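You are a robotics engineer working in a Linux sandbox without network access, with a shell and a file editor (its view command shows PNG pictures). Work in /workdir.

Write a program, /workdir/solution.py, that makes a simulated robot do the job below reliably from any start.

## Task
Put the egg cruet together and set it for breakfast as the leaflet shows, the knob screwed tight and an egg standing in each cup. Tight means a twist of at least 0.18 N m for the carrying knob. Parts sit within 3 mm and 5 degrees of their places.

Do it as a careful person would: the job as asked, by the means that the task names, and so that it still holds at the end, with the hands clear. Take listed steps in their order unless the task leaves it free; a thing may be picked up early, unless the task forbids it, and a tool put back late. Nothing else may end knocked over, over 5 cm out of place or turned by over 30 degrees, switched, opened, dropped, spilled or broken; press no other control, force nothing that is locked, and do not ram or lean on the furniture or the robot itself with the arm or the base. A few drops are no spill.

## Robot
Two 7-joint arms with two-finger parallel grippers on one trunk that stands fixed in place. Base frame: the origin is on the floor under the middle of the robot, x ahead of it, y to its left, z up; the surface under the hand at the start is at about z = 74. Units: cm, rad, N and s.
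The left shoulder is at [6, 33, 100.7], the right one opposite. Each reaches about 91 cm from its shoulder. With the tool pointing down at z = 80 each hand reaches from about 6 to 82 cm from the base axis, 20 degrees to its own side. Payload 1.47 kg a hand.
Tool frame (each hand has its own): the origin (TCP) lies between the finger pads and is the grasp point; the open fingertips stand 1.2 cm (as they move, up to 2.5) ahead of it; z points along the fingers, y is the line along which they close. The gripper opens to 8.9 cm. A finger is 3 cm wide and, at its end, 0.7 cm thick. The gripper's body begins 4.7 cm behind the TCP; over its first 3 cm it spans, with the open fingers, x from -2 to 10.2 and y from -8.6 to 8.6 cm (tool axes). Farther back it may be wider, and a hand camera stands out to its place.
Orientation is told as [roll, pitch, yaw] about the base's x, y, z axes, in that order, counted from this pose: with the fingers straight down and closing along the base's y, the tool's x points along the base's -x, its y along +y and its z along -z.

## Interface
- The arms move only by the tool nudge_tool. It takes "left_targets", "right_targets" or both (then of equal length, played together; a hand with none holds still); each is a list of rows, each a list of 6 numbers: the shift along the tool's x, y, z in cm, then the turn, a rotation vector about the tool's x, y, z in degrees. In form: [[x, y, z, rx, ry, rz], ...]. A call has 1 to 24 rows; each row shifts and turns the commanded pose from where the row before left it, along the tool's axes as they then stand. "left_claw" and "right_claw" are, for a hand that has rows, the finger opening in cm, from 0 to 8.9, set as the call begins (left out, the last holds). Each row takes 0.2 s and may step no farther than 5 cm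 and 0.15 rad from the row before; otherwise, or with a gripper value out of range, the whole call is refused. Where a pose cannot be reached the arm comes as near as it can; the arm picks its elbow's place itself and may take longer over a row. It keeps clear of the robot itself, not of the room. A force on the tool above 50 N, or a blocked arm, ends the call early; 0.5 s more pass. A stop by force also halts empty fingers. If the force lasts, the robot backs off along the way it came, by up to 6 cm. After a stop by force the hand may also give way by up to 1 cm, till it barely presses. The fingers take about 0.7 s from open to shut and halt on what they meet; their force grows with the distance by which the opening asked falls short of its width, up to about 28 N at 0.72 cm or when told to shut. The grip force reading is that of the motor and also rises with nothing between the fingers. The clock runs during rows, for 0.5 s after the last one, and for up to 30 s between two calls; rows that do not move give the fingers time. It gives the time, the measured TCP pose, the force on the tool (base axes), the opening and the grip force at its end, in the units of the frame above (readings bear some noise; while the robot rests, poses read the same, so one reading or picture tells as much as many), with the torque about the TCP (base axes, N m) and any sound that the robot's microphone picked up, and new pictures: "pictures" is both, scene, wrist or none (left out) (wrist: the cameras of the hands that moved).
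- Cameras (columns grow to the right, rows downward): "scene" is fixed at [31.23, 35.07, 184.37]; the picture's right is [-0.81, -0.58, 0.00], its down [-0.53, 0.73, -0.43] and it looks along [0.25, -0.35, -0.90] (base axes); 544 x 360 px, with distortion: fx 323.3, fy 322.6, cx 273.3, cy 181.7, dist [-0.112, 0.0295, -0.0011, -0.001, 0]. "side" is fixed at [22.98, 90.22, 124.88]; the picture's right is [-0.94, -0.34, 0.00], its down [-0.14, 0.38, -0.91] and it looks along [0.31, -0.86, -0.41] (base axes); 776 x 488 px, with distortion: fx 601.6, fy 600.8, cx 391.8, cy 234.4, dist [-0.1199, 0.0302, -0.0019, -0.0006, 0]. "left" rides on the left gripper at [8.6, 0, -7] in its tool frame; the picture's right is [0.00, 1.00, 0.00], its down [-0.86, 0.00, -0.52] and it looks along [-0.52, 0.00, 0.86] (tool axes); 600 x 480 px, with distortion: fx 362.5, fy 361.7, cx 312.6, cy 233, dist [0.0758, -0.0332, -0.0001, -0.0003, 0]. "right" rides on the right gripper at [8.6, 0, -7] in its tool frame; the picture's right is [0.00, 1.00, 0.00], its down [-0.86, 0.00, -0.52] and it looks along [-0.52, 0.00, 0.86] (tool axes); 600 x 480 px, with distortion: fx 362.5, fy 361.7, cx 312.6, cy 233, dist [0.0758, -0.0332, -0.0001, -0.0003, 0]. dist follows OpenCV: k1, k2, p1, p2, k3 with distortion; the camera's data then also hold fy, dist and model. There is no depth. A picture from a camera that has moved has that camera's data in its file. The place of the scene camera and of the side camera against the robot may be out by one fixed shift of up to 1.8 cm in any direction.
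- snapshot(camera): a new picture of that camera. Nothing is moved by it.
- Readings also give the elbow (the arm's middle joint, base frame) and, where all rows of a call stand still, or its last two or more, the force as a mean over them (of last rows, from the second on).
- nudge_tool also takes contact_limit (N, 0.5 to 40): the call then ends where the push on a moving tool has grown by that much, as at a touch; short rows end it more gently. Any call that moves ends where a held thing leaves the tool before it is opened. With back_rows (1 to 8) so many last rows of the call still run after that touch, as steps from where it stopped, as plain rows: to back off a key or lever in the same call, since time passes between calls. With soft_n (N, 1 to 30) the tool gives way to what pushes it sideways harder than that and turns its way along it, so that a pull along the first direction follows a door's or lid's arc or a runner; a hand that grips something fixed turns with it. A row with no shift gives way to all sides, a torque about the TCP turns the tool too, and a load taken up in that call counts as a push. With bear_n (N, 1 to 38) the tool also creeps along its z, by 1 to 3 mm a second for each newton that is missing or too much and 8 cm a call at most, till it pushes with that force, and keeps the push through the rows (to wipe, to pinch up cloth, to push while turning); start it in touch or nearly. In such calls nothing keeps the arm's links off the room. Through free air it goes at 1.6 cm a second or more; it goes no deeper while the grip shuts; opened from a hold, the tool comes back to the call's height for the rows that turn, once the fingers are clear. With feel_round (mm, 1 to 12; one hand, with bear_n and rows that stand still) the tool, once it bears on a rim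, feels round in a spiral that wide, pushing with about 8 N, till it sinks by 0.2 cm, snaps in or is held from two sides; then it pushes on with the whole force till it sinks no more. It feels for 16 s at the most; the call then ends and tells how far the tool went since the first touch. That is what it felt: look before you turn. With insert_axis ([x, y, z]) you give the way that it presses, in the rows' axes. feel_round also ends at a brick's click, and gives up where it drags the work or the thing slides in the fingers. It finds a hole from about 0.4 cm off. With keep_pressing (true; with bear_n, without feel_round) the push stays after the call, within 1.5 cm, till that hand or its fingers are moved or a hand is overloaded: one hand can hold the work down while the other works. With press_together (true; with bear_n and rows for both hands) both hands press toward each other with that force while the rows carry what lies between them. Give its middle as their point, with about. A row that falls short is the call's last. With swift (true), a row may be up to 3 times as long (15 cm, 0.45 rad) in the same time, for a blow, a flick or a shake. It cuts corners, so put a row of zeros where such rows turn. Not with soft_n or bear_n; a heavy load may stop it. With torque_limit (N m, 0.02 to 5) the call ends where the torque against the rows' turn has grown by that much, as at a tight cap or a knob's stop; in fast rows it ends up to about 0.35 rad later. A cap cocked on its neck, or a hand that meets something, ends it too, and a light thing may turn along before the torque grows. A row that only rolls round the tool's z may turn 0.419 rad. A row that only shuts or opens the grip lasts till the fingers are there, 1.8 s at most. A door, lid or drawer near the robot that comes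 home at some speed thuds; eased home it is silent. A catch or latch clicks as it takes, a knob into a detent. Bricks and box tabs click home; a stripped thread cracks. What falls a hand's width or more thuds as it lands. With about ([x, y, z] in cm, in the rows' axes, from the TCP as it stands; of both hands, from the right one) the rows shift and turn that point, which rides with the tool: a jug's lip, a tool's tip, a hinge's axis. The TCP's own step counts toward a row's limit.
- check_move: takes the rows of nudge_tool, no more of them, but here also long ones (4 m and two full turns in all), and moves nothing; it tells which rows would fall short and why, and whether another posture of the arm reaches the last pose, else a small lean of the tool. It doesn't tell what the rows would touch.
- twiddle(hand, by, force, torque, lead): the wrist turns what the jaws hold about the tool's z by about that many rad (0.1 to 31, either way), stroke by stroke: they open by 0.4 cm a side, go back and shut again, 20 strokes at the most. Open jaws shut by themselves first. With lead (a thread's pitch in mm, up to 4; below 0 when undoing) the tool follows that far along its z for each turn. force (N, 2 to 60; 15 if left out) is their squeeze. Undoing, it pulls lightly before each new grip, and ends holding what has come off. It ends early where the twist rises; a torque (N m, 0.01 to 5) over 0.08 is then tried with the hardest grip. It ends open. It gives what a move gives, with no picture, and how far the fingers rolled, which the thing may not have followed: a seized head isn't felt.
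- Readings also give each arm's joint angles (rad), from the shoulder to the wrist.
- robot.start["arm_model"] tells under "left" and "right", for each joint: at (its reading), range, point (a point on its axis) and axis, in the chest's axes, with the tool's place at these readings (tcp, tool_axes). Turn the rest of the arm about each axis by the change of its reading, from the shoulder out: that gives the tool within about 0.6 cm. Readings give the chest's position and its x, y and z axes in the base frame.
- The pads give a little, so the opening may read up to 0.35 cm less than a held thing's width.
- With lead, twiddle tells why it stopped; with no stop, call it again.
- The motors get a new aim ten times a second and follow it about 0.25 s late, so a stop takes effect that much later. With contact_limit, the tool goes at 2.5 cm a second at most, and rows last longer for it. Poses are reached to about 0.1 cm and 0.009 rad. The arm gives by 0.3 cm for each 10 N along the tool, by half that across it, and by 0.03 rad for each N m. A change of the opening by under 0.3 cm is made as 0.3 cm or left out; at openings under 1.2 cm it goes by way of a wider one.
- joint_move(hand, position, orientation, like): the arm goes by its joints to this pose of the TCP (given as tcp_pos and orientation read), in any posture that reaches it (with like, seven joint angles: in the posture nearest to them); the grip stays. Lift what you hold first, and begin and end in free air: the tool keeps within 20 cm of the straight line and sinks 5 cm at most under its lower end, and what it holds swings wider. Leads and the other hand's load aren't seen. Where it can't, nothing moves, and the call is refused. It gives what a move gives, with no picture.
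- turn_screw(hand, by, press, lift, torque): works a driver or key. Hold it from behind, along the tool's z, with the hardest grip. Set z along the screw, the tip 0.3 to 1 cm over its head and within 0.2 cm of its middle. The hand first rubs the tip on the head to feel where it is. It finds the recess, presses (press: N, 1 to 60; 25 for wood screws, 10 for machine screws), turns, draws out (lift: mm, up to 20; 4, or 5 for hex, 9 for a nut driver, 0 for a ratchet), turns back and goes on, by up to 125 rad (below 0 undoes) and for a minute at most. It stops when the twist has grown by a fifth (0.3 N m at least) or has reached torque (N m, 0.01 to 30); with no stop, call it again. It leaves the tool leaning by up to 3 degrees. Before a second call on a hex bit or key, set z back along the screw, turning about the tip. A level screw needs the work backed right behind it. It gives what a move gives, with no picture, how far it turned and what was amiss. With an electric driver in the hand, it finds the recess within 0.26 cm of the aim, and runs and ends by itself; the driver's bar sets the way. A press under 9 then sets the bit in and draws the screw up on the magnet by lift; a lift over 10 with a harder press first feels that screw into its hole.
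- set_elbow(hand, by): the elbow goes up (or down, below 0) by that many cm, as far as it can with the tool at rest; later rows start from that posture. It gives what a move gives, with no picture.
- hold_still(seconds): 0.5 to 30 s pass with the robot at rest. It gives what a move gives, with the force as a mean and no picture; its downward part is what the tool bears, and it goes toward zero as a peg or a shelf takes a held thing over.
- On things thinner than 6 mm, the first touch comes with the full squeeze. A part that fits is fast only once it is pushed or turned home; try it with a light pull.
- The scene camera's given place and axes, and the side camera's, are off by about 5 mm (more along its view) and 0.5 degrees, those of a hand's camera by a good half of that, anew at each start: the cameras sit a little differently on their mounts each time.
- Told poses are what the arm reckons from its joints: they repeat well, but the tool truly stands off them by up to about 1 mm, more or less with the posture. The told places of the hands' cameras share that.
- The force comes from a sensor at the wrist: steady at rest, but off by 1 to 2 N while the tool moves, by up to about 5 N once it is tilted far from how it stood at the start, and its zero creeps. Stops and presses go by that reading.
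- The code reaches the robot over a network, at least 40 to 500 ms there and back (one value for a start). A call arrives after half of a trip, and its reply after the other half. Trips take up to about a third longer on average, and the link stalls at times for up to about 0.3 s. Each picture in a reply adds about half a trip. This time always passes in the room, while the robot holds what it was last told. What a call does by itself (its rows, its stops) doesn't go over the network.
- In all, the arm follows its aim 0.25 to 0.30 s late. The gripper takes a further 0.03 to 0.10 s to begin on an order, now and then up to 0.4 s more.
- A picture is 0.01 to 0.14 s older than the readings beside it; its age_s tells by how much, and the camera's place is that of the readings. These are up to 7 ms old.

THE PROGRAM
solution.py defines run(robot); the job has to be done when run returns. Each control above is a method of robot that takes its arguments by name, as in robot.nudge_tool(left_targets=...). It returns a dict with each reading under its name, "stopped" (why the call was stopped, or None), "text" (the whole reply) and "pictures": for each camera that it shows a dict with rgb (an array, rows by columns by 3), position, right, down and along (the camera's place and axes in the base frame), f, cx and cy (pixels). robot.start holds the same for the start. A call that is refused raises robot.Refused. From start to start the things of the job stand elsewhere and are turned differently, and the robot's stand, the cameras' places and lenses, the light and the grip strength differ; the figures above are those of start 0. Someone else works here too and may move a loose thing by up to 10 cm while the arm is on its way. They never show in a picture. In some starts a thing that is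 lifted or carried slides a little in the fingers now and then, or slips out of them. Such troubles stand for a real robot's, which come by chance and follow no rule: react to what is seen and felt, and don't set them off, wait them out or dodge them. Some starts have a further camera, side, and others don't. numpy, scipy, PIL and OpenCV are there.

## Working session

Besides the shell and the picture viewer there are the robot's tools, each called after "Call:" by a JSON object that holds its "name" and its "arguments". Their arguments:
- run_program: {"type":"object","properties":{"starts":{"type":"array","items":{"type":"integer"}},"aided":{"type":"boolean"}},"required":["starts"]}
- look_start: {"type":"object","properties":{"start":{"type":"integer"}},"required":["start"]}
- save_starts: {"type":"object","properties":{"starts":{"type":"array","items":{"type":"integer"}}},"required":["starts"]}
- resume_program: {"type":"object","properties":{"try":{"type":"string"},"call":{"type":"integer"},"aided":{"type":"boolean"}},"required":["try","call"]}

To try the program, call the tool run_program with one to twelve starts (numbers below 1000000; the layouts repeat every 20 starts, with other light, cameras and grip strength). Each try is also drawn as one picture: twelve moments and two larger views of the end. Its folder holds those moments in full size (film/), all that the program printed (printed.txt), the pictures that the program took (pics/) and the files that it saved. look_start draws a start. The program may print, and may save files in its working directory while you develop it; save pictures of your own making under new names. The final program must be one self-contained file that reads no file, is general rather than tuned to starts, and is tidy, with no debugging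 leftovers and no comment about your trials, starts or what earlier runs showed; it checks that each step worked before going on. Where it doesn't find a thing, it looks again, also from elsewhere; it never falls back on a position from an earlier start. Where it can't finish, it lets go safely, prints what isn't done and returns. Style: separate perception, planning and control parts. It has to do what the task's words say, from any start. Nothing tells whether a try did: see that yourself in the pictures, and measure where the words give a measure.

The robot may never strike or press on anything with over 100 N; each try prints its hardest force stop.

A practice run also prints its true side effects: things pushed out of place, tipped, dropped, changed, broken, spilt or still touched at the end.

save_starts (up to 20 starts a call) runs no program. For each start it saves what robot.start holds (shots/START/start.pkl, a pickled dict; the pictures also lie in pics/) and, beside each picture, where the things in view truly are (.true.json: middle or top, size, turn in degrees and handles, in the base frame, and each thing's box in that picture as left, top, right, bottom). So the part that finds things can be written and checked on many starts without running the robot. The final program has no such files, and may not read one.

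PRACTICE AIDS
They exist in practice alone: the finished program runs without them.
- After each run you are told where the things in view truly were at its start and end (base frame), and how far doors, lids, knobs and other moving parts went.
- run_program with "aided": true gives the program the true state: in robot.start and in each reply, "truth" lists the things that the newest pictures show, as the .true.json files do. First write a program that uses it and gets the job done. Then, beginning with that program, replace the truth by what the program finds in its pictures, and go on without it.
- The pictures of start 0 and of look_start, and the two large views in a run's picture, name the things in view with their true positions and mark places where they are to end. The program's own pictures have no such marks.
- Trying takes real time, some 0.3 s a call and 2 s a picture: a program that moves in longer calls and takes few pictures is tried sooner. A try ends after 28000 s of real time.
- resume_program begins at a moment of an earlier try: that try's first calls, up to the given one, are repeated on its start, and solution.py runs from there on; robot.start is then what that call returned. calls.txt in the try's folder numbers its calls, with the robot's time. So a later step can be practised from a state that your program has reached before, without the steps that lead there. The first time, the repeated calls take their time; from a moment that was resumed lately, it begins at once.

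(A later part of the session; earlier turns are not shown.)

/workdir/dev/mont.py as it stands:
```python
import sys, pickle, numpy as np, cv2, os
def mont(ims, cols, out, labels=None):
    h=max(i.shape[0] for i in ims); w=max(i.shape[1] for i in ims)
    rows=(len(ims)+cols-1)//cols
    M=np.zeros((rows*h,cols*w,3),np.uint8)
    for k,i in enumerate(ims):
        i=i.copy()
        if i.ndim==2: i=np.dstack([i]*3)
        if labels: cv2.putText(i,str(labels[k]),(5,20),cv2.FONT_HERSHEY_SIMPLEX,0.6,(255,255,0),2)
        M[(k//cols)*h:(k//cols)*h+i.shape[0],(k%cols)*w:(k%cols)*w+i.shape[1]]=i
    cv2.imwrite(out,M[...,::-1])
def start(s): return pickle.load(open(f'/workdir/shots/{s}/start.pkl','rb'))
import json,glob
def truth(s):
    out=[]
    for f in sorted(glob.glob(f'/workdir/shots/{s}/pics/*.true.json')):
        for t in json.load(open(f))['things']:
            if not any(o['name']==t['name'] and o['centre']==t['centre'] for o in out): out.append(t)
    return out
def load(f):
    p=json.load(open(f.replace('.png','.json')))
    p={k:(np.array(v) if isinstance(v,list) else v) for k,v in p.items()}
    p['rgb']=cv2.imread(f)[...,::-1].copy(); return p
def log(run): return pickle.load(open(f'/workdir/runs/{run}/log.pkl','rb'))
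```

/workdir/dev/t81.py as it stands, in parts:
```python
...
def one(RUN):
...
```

```bash
cd /workdir/dev; cat ../src/60_job.py ../src/22_models.py ../src/26_leaflet.py; python - <<'E'
from mont import *
import glob
fs=sorted([f for f in glob.glob('../runs/045_start146/pics/*.png')],key=lambda f:int(os.path.basename(f).split('_')[0]))
fs=[f for f in fs if 346<=int(os.path.basename(f).split('_')[0])<=410][:12]
mont([load(f)['rgb'] for f in fs],4,'/workdir/tmp/a.png',[os.path.basename(f) for f in fs])
E
```

```text
# ======================================================================================
# The job
# ======================================================================================

TOLERANCES = {COLUMN: (0.27, 4, 12), BAR: (0.27, 4, 12), KNOB: (0.3, 5, 12), CUP: (0.27, 4, 12), EGG: (0.3, 4.5, 12),
              POT: (0.3, 4, 12), SPOON: (0.4, 7, 7)}
REVIEWED = (0.3, 5, 6)
MOST_SETBACKS, MOST_MOVES = 18, 7


class Job:
    """Works through the leaflet's steps in their order."""

    def __init__(self, robot):
        left, right = Arm(robot, "left"), Arm(robot, "right")
        self.scene = Scene([arm.view_of(robot.start["pictures"][arm.hand]) for arm in (left, right)])
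        self.arms = Arms(left, right, self.scene)
        self.lookout, self.handler = Lookout(self.arms), Handler(self.arms)

    def open_places(self):
        return [goal for goal in self.scene.places if goal not in self.scene.filled]

    def measure(self, part, goal, views):
        """How far a part that the views have just located is off its place, as a share of what will do."""
        wanted = self.scene.pinpoint(goal, views)
        dbg('deviation', goal.name, part.model.deviation(part.pose, wanted), part.centre - part.model.centre(wanted))  #DBG
        return (part.model.deviation(part.pose, wanted) / TOLERANCES[part.model]).max()

    def sits(self, part, goal, leeway=1.0):
        """Look at a part and tell whether it is in its place, the knob also tight; in doubt, look from more sides."""
        for sides in (2, 4):
            views = self.lookout.inspect(part, sides)
            if not views:
                raise Trouble(f"the {part.model.name} is not where it was")
            loose = part.model is KNOB and not self.handler.knob_tight
            if loose or self.scene.seat_of(part.model, part.pose) is not goal:
                return False
            if self.measure(part, goal, views) < leeway:
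                return True
        return False

    def plan(self, part, goal):
        planner = Planner(self.scene, [arm.body for arm in self.arms], part)
        seat = self.scene.seat_of(part.model, part.pose)
        return planner, planner.plan(Place(part.model, part.pose, *(seat.depth, seat.name) if seat else ()), goal)

    def choose(self, goal):
        """The part that is to fill a place: the one that is there already, or the one that gets there most easily."""
        if goal.model is POT:
            return self.lookout.tell_pots_apart()[goal.name]
        scene = self.scene
        parts = [part for part in scene.parts if part.model is goal.model and part not in scene.filled.values()]
        if not parts:
            raise Trouble(f"there is no {goal.model.name} to be seen")
        there = [part for part in parts if scene.seat_of(part.model, part.pose) is goal]
        if there or len(parts) == 1:
            return (there + parts)[0]
        return min(parts, key=lambda part: self.rank(part, goal))

    def rank(self, part, goal):
        """A sorting key by the ease of a part's way; a fallen spoon goes first, since it may be in the others' way."""
        plan = self.plan(part, goal)[1]
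        can_wait = part.model is SPOON and self.scene.seat_of(SPOON, part.pose) is not None
        return not plan, can_wait, sum(step.cost for step in plan)

    def fill(self, goal):
        """Move a part until it is seen to sit in its place."""
        part = self.choose(goal)
        for _ in range(MOST_MOVES):
            if self.sits(part, goal):
                self.scene.filled[goal] = part
                self.scene.reopen_places()
                return
            planner, plan = self.plan(part, goal)
            dbg('plan', goal.name, [desc(t) for t in plan])  #DBG
            if not plan:
                raise Trouble(f"there is no way to bring the {part.model.name} to its place")
            self.handler.move(planner, plan[0])
        raise Trouble(f"the {part.model.name} doesn't stay in its place")

    def review(self):
        """Look over the finished cruet, and strike off what isn't in its place after all."""
        scene = self.scene
        views = [view for arm in self.arms.in_turn() for view in self.lookout.circle(arm)]
        for goal, part in list(scene.filled.items()):
            strayed = (part.model.deviation(part.pose, goal.pose) > TOLERANCES[part.model]).any()
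            if not self.built_in(goal) and (strayed or not scene.confirm(part, views, REVIEWED)):
                del scene.filled[goal]
                if self.sits(part, goal, 1.3):
                    scene.filled[goal] = part
                dbg('review', goal.name, goal in scene.filled)  #DBG

    def built_in(self, goal):
        """Whether what is in a place is held fast by the post or hidden under something that is in place."""
        return goal.model in (COLUMN, BAR, KNOB) or any(other.on == goal.name for other in self.scene.filled)

    def recover(self):
        """Empty the hands and find out where everything is now."""
        scene = self.scene
        for arm in self.arms:
            if arm.hold:
                self.handler.free_hand(arm)
            self.arms.draw_up(arm)
        self.lookout.look_again([part for goal, part in scene.filled.items() if self.built_in(goal)])
        scene.reopen_places()

    def work(self):
        """Fill the places; whatever goes wrong, look again and go on from what is found."""
        for _ in range(MOST_SETBACKS):
            try:
                self.recover() if self.lookout.surveyed else self.lookout.look_round()
                while self.open_places():
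                    self.fill(self.open_places()[0])
                self.review()
                if not self.open_places():
                    return
            except Exception as trouble:
                import traceback; dbg('TROUBLE', trouble if isinstance(trouble, Trouble) else 'Traceback ' + traceback.format_exc())  #DBG
                print("setback:", trouble)
                if isinstance(trouble, Slip):
                    self.scene.let_fall(trouble.part)

    def finish(self):
        """Leave the hands empty and clear, and tell what isn't done."""
        for arm in self.arms.in_turn():
            try:
                if arm.hold:
                    self.handler.free_hand(arm)
                self.arms.draw_up(arm)
                self.arms.park(arm)
            except Trouble as trouble:
                print(f"the {arm.hand} arm couldn't be put away: {trouble}")
        names = [goal.name for goal in self.open_places()]
        print("not done: " + ", ".join(names) if names else "the cruet is put together and set")


def run(robot):
    job = Job(robot)
    job.work()
    job.finish()
PAINTS = ("tan", "brown", "yellow", "blue", "white", "dark", "plain")


def band(paint, radius, height, slope=0.0):
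    """Spots of paint round a turned shape, as rows of point, normal and paint number."""
    radial = turn(Z, np.arange(0, 360, 30))[:, :3, 0]
    return np.column_stack([radius * radial + height * Z, unit(radial + slope * Z), np.full(12, PAINTS.index(paint))])


def patch(paint, points, normal):
    return np.column_stack([points, np.tile(normal, (len(points), 1)), np.full(len(points), PAINTS.index(paint))])


def disc(paint, radius, height, normal):
    return patch(paint, band(paint, radius, height)[::2, :3], normal)


@dataclass(eq=False)
class Model:
    """A kind of thing. Its z runs from foot to top; rests are the tilts at which it is likely to lie.

    A turned thing looks the same all round its z, a reversible one is the same upside down,
    and one that stands can be left on its foot on a flat top.
    """
    name: str
    shapes: list
    spots: list
    solids: Solids
    height: float = 0.0
    rests: tuple = (0,)
    turned: bool = False
    reversible: bool = False
    stands: bool = True

    def edges(self, eyes):
        return [np.concatenate(parts, 1) for parts in zip(*(shape.edges(eyes) for shape in self.shapes))]

    def paint(self, eyes):
        """The spots of paint, their paint numbers and, for each eye, which of them face it."""
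        spots = np.concatenate(self.spots)
        facing = (unit(eyes[:, None] - spots[:, :3]) * spots[:, 3:6]).sum(-1) > 0.35
        return spots[:, :3], spots[:, 6].astype(int), facing

    @cached_property
    def hull(self):
        """Points all over the surface."""
        return self.edges(100 * unit(lattice((-1, 0.1, 1), (-1, 0.1, 1), (-0.8, 0.1, 0.8))))[0].reshape(-1, 3)

    def centre(self, pose):
        return place(pose, self.height / 2 * Z)

    def lowest(self, pose):
        return place(pose, self.hull)[..., 2].min(-1)

    @cached_property
    def twins(self):
        """The changes of pose that leave it as it is."""
        spins = turn(Z, np.arange(0, 360, 15 if self.turned else 180))
        return products([np.eye(4), shift(z=self.height) @ turn(Y, 180)][:1 + self.reversible], spins)

    @cached_property
    def tumbles(self):
        """Changes of pose that tip it over every way about its middle; a spoon may also twist or lean in its hole."""
        tips = products(turn(Z, np.arange(0, 360, 60 if self.turned else 180)),
                        turn(Y, (35, 70, 105, 145)[:3 if self.reversible else 4]))
        if not self.turned and not self.stands:
            headings = turn(Z, np.arange(0, 360, 60))
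            tips = np.concatenate([tips, turn(Z, (45, 90, 135)), headings @ turn(X, 12) @ inverse(headings)])
        return shift(z=self.height / 2) @ tips @ shift(z=-self.height / 2)

    def aligned(self, pose, like):
        """The pose that means the same as the given one and is most like the other."""
        pose = max(pose @ self.twins, key=lambda twin: (twin[:3, :3] * like[:3, :3]).sum())
        return frame((swing(like[:3, 2], pose[:3, 2]) @ like)[:3, :3], pose[:3, 3]) if self.turned else pose

    def levelled(self, pose):
        """The same pose, for a turned thing with its y level."""
        heading = np.degrees(np.arctan2(pose[1, 2], pose[0, 2]))
        return shift(*pose[:3, 3]) @ turn(Z, heading) @ turn(Y, angle(pose[:3, 2], Z)) if self.turned else pose

    def deviation(self, pose, wanted):
        """How far it is from the wanted pose: in cm, and in degrees of lean and of turn in all."""
        pose = self.aligned(pose, wanted)
        return np.array([np.linalg.norm(self.centre(pose) - self.centre(wanted)), angle(pose[:3, 2], wanted[:3, 2]),
                         np.degrees(np.linalg.norm(rotation_between(pose, wanted)))])

    def resting(self, tilts, step=15):
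        """Poses on the plane z = 0 with the middle over the origin, at every heading that makes a difference."""
        poses = np.concatenate([
            turn(Z, np.arange(0, 1 if self.turned and tilt % 180 == 0 else 360, step))
            @ turn(Y, tilt) @ shift(z=-self.height / 2) for tilt in tilts])
        return shift(z=-self.lowest(poses)) @ poses


POT = Model("pot",
            [Lathe([(1.45, 0), (1.45, 4.52), (1.38, 4.55), (1.38, 5.25), (1.14, 5.6)],
                   rings=[(1.45, 0), (1.45, 4.53), (1.14, 5.6)])],
            [band("plain", 1.45, height) for height in (0.9, 2.2, 3.5)] + [disc("plain", 0.7, 5.6, Z)],
            cylinder(1.45, (0, 5.6)), 5.6, (0, 90), True)
COLUMN = Model("column",
               [Lathe([(1.2, 0), (1.2, 0.5), (1.08, 1.0), (1.08, 3.9), (1.2, 4.4), (1.2, 4.9)],
                      rings=[(1.2, 0), (1.2, 4.9), (0.8, 0), (0.8, 4.9)], step=0.25)],
               [band("tan", 1.1, height) for height in (0.6, 1.8, 3.1, 4.3)]
               + [disc("tan", 1.0, 0, -Z), disc("tan", 1.0, 4.9, Z)],
               cylinder(1.2, (0, 4.9)), 4.9, (0, 90), True, True)
KNOB = Model("knob",
             [Lathe([(1.1, 0), (1.1, 0.37), (0.69, 0.82), (0.59, 3.1), (1.43, 3.6), (1.43, 5.0), (0.9, 5.6)],
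                    rings=[(1.1, 0), (1.1, 0.37), (1.43, 3.6), (0.9, 5.6)], step=0.25)],
             [band("plain", 0.6, 2.0), band("plain", 1.4, 4.3), disc("plain", 0.5, 5.6, Z), disc("plain", 0.7, 0, -Z)],
             cylinder(1.1, (0, 0.7)) + cylinder(0.7, (0.7, 3.1)) + cylinder(1.43, (3.1, 5.6)), 5.6, (0, 85, 180), True)
CUP = Model("cup",
            [Lathe([(1.65, 0), (1.71, 0.76), (1.15, 1.22), (1.15, 1.57), (1.89, 2.3), (2.18, 2.9), (2.3, 3.6),
                    (2.42, 4.42)],
                   rings=[(1.65, 0), (1.71, 0.76), (1.86, 2.31), (2.08, 2.67), (2.28, 3.32), (2.29, 4.46)])],
            [band("blue", 1.71, 0.4), band("blue", 2.0, 2.5, -0.5), band("blue", 2.4, 3.9, -0.1),
             disc("white", 1.4, 4.3, Z), disc("white", 1.0, 0, -Z)],
            cylinder(1.71, (0, 2.1)) + cylinder(2.2, (2.1, 2.9)) + cylinder(2.45, (2.9, 4.4)), 4.4, (0, 79, 180), True)
EGG = Model("egg", [Ovoid(2.145, 0, 5.7, taper=0.1, count=60)],
            [band("tan", *ring) for ring in ((1.0, 0.3, -3), (1.9, 1.3, -0.5), (2.15, 2.6, 0), (1.8, 4.1, 0.5),
                                             (1.0, 5.3, 2))],
            cylinder(1.55, (0, 5.7)) + cylinder(1.95, (0.7, 4.7)) + cylinder(2.15, (1.4, 3.8)), 5.7, (0, 88), True,
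            stands=False)

SPOON_HOLES = (-3.2, 3.2, -5.8, 5.8)
BAR = Model("spoon bar",
            [Slab(0, 1, [(0, 0, 1.3, 7.1, 1.3)],
                  holes=[(0, 0, 0.57, 0.57, 0)] + [(0, y, 0.53, 0.53, 0.53) for y in SPOON_HOLES])],
            [patch("tan", lattice((-0.6, 0.6), (-4.5, -2, -1.2, 1.2, 2, 4.5), (z,)), normal)
             for z, normal in ((1, Z), (0, -Z))]
            + [patch("tan", lattice((1.3 * side,), span(5, 2), (0.5,)), side * X) for side in (-1, 1)],
            box((-1.3, 1.3), (-7.1, 7.1), (0, 1), 1.3), 1.0, (0, 35, 90), reversible=True)
SPOON_RADIUS = 0.34
SPOON = Model("spoon",
              [Lathe([(0.2, 0), (SPOON_RADIUS, 0.2), (SPOON_RADIUS, 7.25), (0.24, 8.65)], rings=[(0.2, 0)]),
               Ovoid(1.03, 8.65, 11.7, flatness=0.34, count=36)],
              [band("yellow", 0.1, height) for height in (3.5, 5.5, 7.5)]
              + [band("yellow", 0.2, 9.7), band("yellow", 0.2, 10.7), disc("yellow", 0.1, 11, Z)],
              cylinder(SPOON_RADIUS, (0, 8.65)) + box((-0.35, 0.35), (-1.03, 1.03), (8.65, 11.7), 0.35), 11.7, (90,),
              stands=False)

CUP_SEATS = [(4.7, -3.6), (4.7, 3.6), (-4.7, -3.6), (-4.7, 3.6)]
POT_SEATS = {"salt pot": 9.0, "pepper pot": -9.0}
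BASE_THICKNESS, POST_HEIGHT, STUD_HEIGHT = 1.7, 5.85, 6.9
BASE_SLAB = box((-7.8, 7.8), (-11.5, 11.5), (-BASE_THICKNESS, 0), 4.0)
POST = box((-0.5, 0.5), (-0.5, 0.5), (0, POST_HEIGHT)) + cylinder(0.3, (POST_HEIGHT, STUD_HEIGHT))
BASE = Model("base",
             [Slab(-0.6, 0, holes=[(x, y, 1.75, 1.75, 1.75) for x, y in CUP_SEATS]
                   + [(0, y, 1.5, 1.5, 1.5) for y in POT_SEATS.values()], step=0.35),
              Slab(-0.6, 0, holes=[(0, y, 0.485, 0.485, 0.485) for y in SPOON_HOLES], step=0.2)],
             [patch("white", lattice((-2.5, 2.5), (-7.5, -1.5, 1.5, 7.5)), Z)], BASE_SLAB + POST)

TABLE = Model("table", [Slab(-0.1, 0, [(0, 0, 40, 60, 0)], step=2.0)],
              [patch("white", lattice((-36, -25, 0), (-56, 56)), Z)], box((-40, 40), (-60, 60), (-10, 0)))
WALLS = box((-140, 60), (-80, -60), (-70, 200)) + box((40, 60), (-80, 160), (-70, 200)) \
    + box((-100, -77), (-80, 160), (-70, 200))
TRAY_HEIGHT = 0.9
TRAY = Model("tray", [Slab(0, TRAY_HEIGHT, [(0, 0, 12.6, 13.6, 1.5)], step=1.0)],
             [patch("dark", lattice((-11.8, 11.8), span(12, 4), (TRAY_HEIGHT,)), Z),
              patch("dark", lattice(span(8, 4), (-12.8, 12.8), (TRAY_HEIGHT,)), Z)],
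             box((-12.6, 12.6), (-13.6, 13.6), (0, TRAY_HEIGHT), 1.5))
RINGS = [(x, y) for x in (-0.3, -8.5) for y in (9.2, 1.0)]
RACK_HOLES, RACK_DEPTH, RACK_ON_TRAY = (6.75, 2.25, -2.25, -6.75), 3.1, shift(8.45, 3.9, 4.0)
RACK = Model("rack",
             [Slab(-0.1, 0, [(0, 0, 1.2, 8.25, 0)], step=0.5),
              Slab(-0.1, 0, holes=[(0, y, 0.39, 0.39, 0.39) for y in RACK_HOLES], step=0.15)],
             [patch("dark", lattice((0,), RACK_HOLES), Z)], box((-1.25, 1.25), (-8.3, 8.3), (-4.0, 0)))
TRAY_FITTINGS = sum((cylinder(2.0, (0, 1.8), x, y) for x, y in RINGS), RACK.solids.at(RACK_ON_TRAY))
LEAFLET_LEAN = turn(Y, -60)
LEAFLET = Model("leaflet", [Slab(-0.1, 0, [(14.85, 0, 14.85, 21, 0)], step=1.0)],
                [patch("white", lattice((0.5, 29), span(20, 4)), Z)], box((0, 29.7), (-21, 21), (-8, 0)))
TEA_BOX = Model("tea box",
                [Slab(0, 4.2, [(0, 0, 6.2, 9.5, 0)], step=1.0), Slab(5.3, 5.4, holes=[(0, 0, 4.7, 8.0, 0)], step=1.0)],
                [patch("brown", lattice((-5.4, 0), (-8.7, -4, 4, 8.7), (4.2,)), Z),
                 patch("brown", lattice((-6.2,), (-8.7, -5, 5, 8.7), (1,)), -X),
                 patch("plain", lattice((-7.2,), span(9, 3)), Z)],
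                box((-6.2, 6.2), (-9.5, 9.5), (0, 5.4)))


@dataclass(eq=False)
class Place:
    """A pose for a part, which goes down the last depth into a seat or a hole.

    The leaflet's places have names; on names the place that one is in, if that isn't the base itself.
    """
    model: Model
    pose: np.ndarray
    depth: float = 0.0
    name: str = ""
    on: str = ""

    @property
    def in_rack(self):
        return self.model is SPOON and self.depth > 0 and not self.name

    @property
    def rise(self):
        """How high above it a part is free to be carried."""
        return max(self.depth + 2.5, 5.0)

    @property
    def slack(self):
        """How far above it a part may seem to come to rest and yet be in; the knob still has to be screwed down."""
        if not self.depth:
            return 1.0
        return (THREAD_LENGTH + self.depth) / 2 if self.model is KNOB else 0.55

    def keeps(self, short, retried):
        """Whether a part that stops so far short may be let go, since it may just have slid down in the fingers."""
        if self.model is SPOON:
            return short < 2.2
        return short < (1.3 if retried and self.model is not KNOB else self.slack)

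    def at(self, pose):
        return replace(self, pose=pose @ self.pose)


SEAT_DEPTH, POT_DEPTH, SPOON_DEPTH, EGG_HEIGHT = 0.8, 0.8, 0.8, 1.95
THREAD_LENGTH, THREAD_PITCH = 0.6, 0.1
BAR_TOP = COLUMN.height + BAR.height
LEAFLET_STEPS = (
    [Place(COLUMN, shift(), STUD_HEIGHT, "column"),
     Place(BAR, shift(z=COLUMN.height), STUD_HEIGHT - COLUMN.height, "spoon bar"),
     Place(KNOB, shift(z=BAR_TOP), STUD_HEIGHT - BAR_TOP, "knob")]
    + [Place(CUP, shift(x, y, -SEAT_DEPTH), SEAT_DEPTH, f"cup {k + 1}") for k, (x, y) in enumerate(CUP_SEATS)]
    + [Place(EGG, shift(x, y, EGG_HEIGHT - SEAT_DEPTH), CUP.height - EGG_HEIGHT, f"egg {k + 1}", f"cup {k + 1}")
       for k, (x, y) in enumerate(CUP_SEATS)]
    + [Place(POT, shift(0, y, -POT_DEPTH), POT_DEPTH, name) for name, y in POT_SEATS.items()]
    + [Place(SPOON, shift(0, y, -SPOON_DEPTH), BAR_TOP + SPOON_DEPTH, f"spoon {k + 1}", "spoon bar")
       for k, y in enumerate(SPOON_HOLES)])
TRAY_HOLDERS = ([Place(EGG, shift(x, y, TRAY_HEIGHT + 0.2), 0.7) for x, y in RINGS]
                + [Place(SPOON, RACK_ON_TRAY @ shift(y=y, z=-RACK_DEPTH), RACK_DEPTH) for y in RACK_HOLES])
```

View /workdir/tmp/a.png

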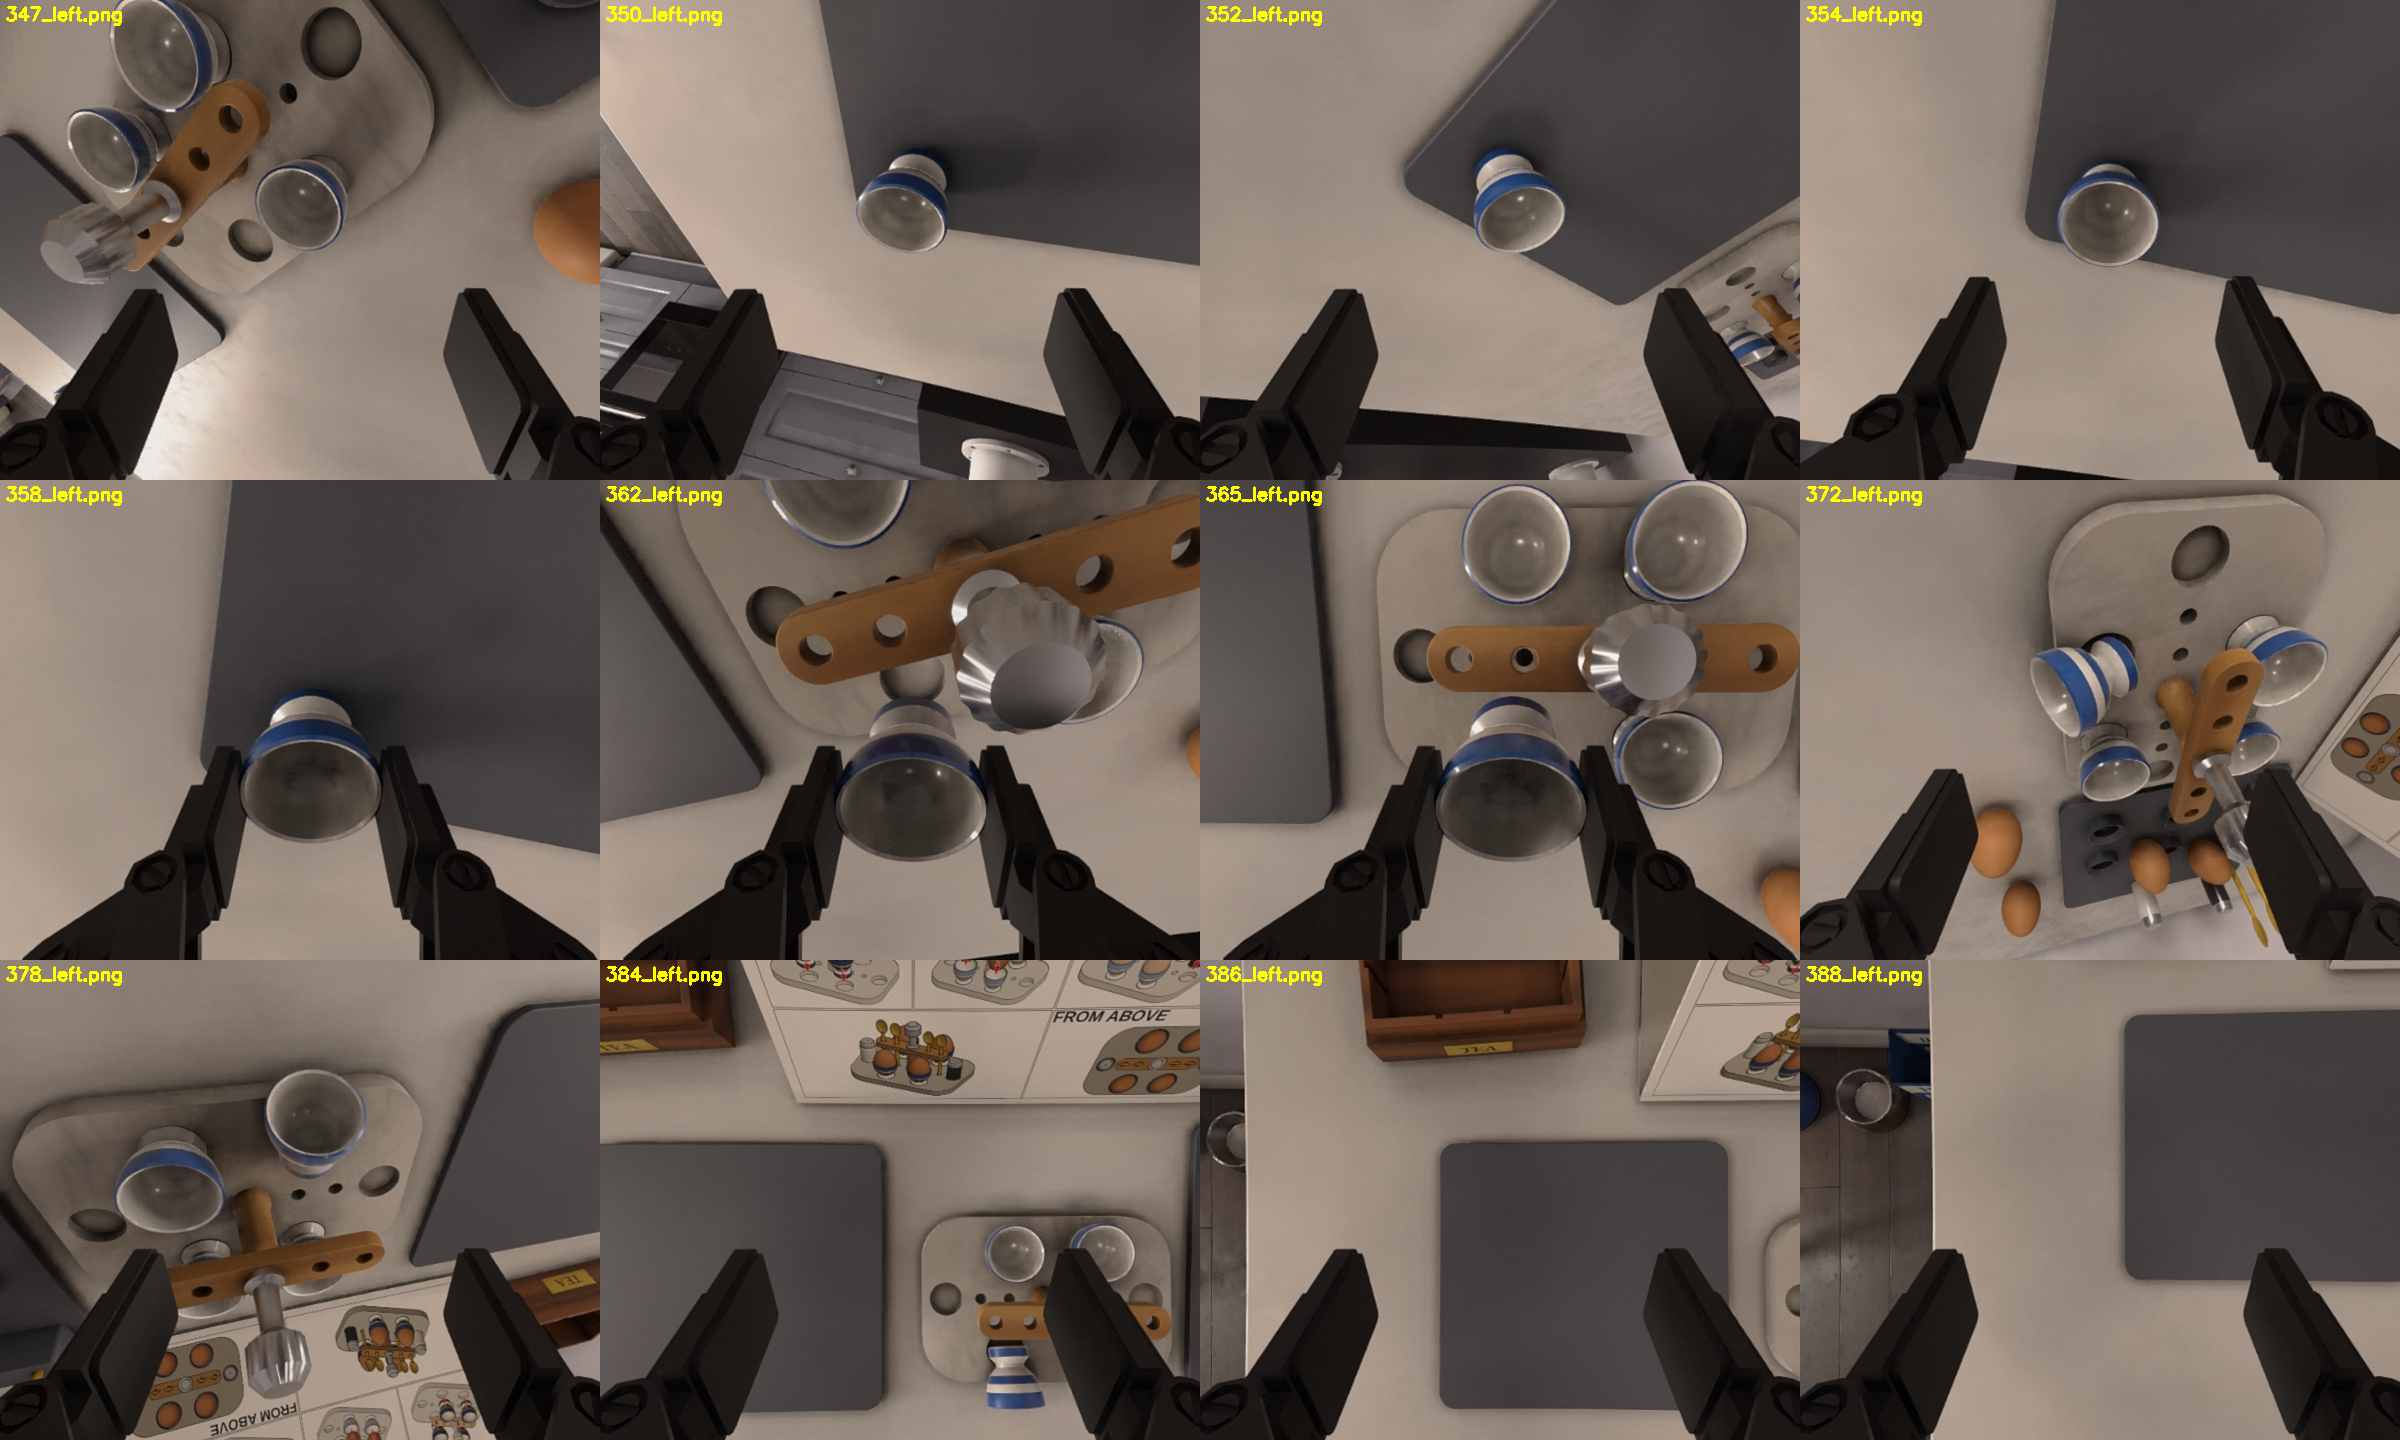

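```bash
cd /workdir/dev; cat > t96.py <<'E'
from t81 import *
print(one('045_start146'))
E
time python t96.py 2>&1 | tail -3; cat hook.py | head -90; nproc
```

```text
('045_start146', 'white 149 cup:71,69,68,66 pot:80,52 kno:52 | knob [58.89 38.34 76.13] t85 h-74')
# ---- development hook (never in the final file) ----
import os, pickle, time, sys
np.set_printoptions(suppress=True, linewidth=200, precision=2)
_LOG = None; _TRUTH = []; _CLOCK = [0]; _N = [0]; _PICS = [0]
def dbg(*a):
    s = ' '.join('%.2f' % x if isinstance(x, (float, np.floating)) else str(x) for x in a)
    if _LOG: print('[%d %.0f %.0f]' % (_N[0], _CLOCK[0], time.process_time()), s, file=_LOG, flush=True)
    elif VERBOSE: print(s)
VERBOSE = True
def show(model, pose):
    return '%s t%.0f h%.0f' % (model.centre(pose).round(2), angle(pose[:3, 2], Z), np.degrees(np.arctan2(pose[1, 2], pose[0, 2])))
_NAMES = {'column': 'wooden column', 'cup': 'egg cup', 'egg': 'boiled egg', 'spoon': 'egg spoon'}
def err(model, pose):
    c = [t for t in _TRUTH if t['name'].endswith(model.name)]
    if not c: return ''
    t = min(c, key=lambda t: np.linalg.norm(t['centre'] - model.centre(pose)))
    return 'ERR %s truth tilt %s' % ((model.centre(pose) - t['centre']).round(2), t['tilt'])
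_D = [0]
def dump(name, views, scene, part=None, pose=None, base=None):
    if not _LOG: return
    sol = lambda s: (s.poses, s.halves, s.roundings)
    out = [dict(pic=v._pic, pose=v.pose, told=v.told, hand=sol(v.hand)) for v in views]
    pickle.dump(dict(views=out, base=scene.base, table=scene.table, trays=scene.trays, furn=sol(scene.furniture), parts=[(p.model.name, p.pose) for p in scene.parts if p is not part],
                     part=part and (part.model.name, part.pose), pose=pose, basefit=base, truth=list(_TRUTH)), open('d%03d_%s.pkl' % (_N[0], name), 'wb'))
def desc(t):
    if not t.put: return '%s:%.1f(t%.0f>0)@t999 fetch'%('L' if t.body.side>0 else 'R',t.pick.cost,angle(t.pick.tool[:3,2],-Z))
    return '%s:%.1f+%.1f+%.1f(t%.0f>%.0f)%s'%('L' if t.body.side>0 else 'R',t.grip.cost,t.pick.cost,t.put.cost,angle(t.pick.tool[:3,2],-Z),angle(t.put.tool[:3,2],-Z),'' if t.target.name else '@t%.0f'%angle(t.target.pose[:3,2],Z))
_view_init = View.__init__
def _vi(self, picture, *a, **k):
    _view_init(self, picture, *a, **k); self._pic = picture
View.__init__ = _vi
class Spy:
    def __init__(s, robot): s.r = robot; s.start = robot.start; s.Refused = robot.Refused; s.last = robot.start
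    def __getattr__(s, name):
        def f(**k):
            _N[0] += 1
            try: r = getattr(s.r, name)(**k)
            except s.Refused as e: dbg('REFUSED', name, e, np.round(k.get('position', 0), 1), np.round(k.get('like', 0), 2), 'from', np.round(s.last.get(k.get('hand', 'left') + '_joint angles'), 2)); raise
            _CLOCK[0] = r.get('clock', _CLOCK[0]); s.last = r
            if r.get('truth') is not None and r.get('pictures'): _TRUTH[:] = r['truth']
            extra = [l for l in r.get('text', '').split('\n') if l and not l.startswith(('clock', 'left_', 'right_', 'chest', 'truth', 'left joints', 'right joints'))]
            if r.get('stopped') or any('sound' in e or 'hear' in e for e in extra) or name == 'twiddle' or k.get('feel_round'): dbg('   >>', name, str(r.get('stopped')).split('; the comm')[0].replace('the force on the tool changed by as much as was asked', 'touch'), '|', ' | '.join(e for e in extra if not e.startswith('stopped'))[:200])
            return r
        return f
def hooked(main):
    def run(robot):
        global _LOG
        _LOG = open('log.txt', 'w')
        try:
            import re; from json import load as _l; from glob import glob as _g
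            s = int(re.search(r'start(\d+)', os.getcwd()).group(1)) % 20
            _TRUTH[:] = [t for f in _g(f'/workdir/shots/{s}/pics/*.true.json') for t in _l(open(f))['things']]
        except Exception as e: dbg('no truth', e)
        number = int(re.search(r'start(\d+)', os.getcwd()).group(1))
        if 500 <= number < 600:
            globals()['MOST_SETBACKS'] = 30
            _deliver = Handler.deliver; drops = []; rng = np.random.default_rng(number)
            def deliver(self, arm, grip, target, reach):
                if target.model is SPOON and target.name and len(drops) < 6 and (target.name not in drops or rng.random() < 0.4):
                    drops.append(target.name)
                    f = rng.choice([0, rng.uniform(0.1, 1), rng.uniform(0.5, 1), 1])
                    way = f * (shift(z=target.rise) @ reach.tool - arm.pose)[:3, 3]; way[:2] += rng.normal(size=2)
                    way[2] = (shift(z=target.rise) @ reach.tool - arm.pose)[2, 3] if f else 0
                    self.arms.try_travel(arm, shift(*way) @ arm.pose @ turn(X, rng.normal() * 4), arm.joints)
                    hold, arm.hold = arm.hold, None
                    hold.part.pose = arm.pose @ hold.pose; arm.set_opening(2.0)
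                    dbg('TEST DROP', f, arm.pose[:3, 3])
                    raise Slip(hold.part)
                _deliver(self, arm, grip, target, reach)
            Handler.deliver = deliver
        try: main(Spy(robot))
        except Exception:
            import traceback; dbg(traceback.format_exc()); print('CRASH', traceback.format_exc()[-300:])
        import resource; dbg("end", "maxrss MB", resource.getrusage(resource.RUSAGE_SELF).ru_maxrss // 1024)
    return run
2
real	0m21.546s
user	0m21.075s
sys	0m0.881s
```

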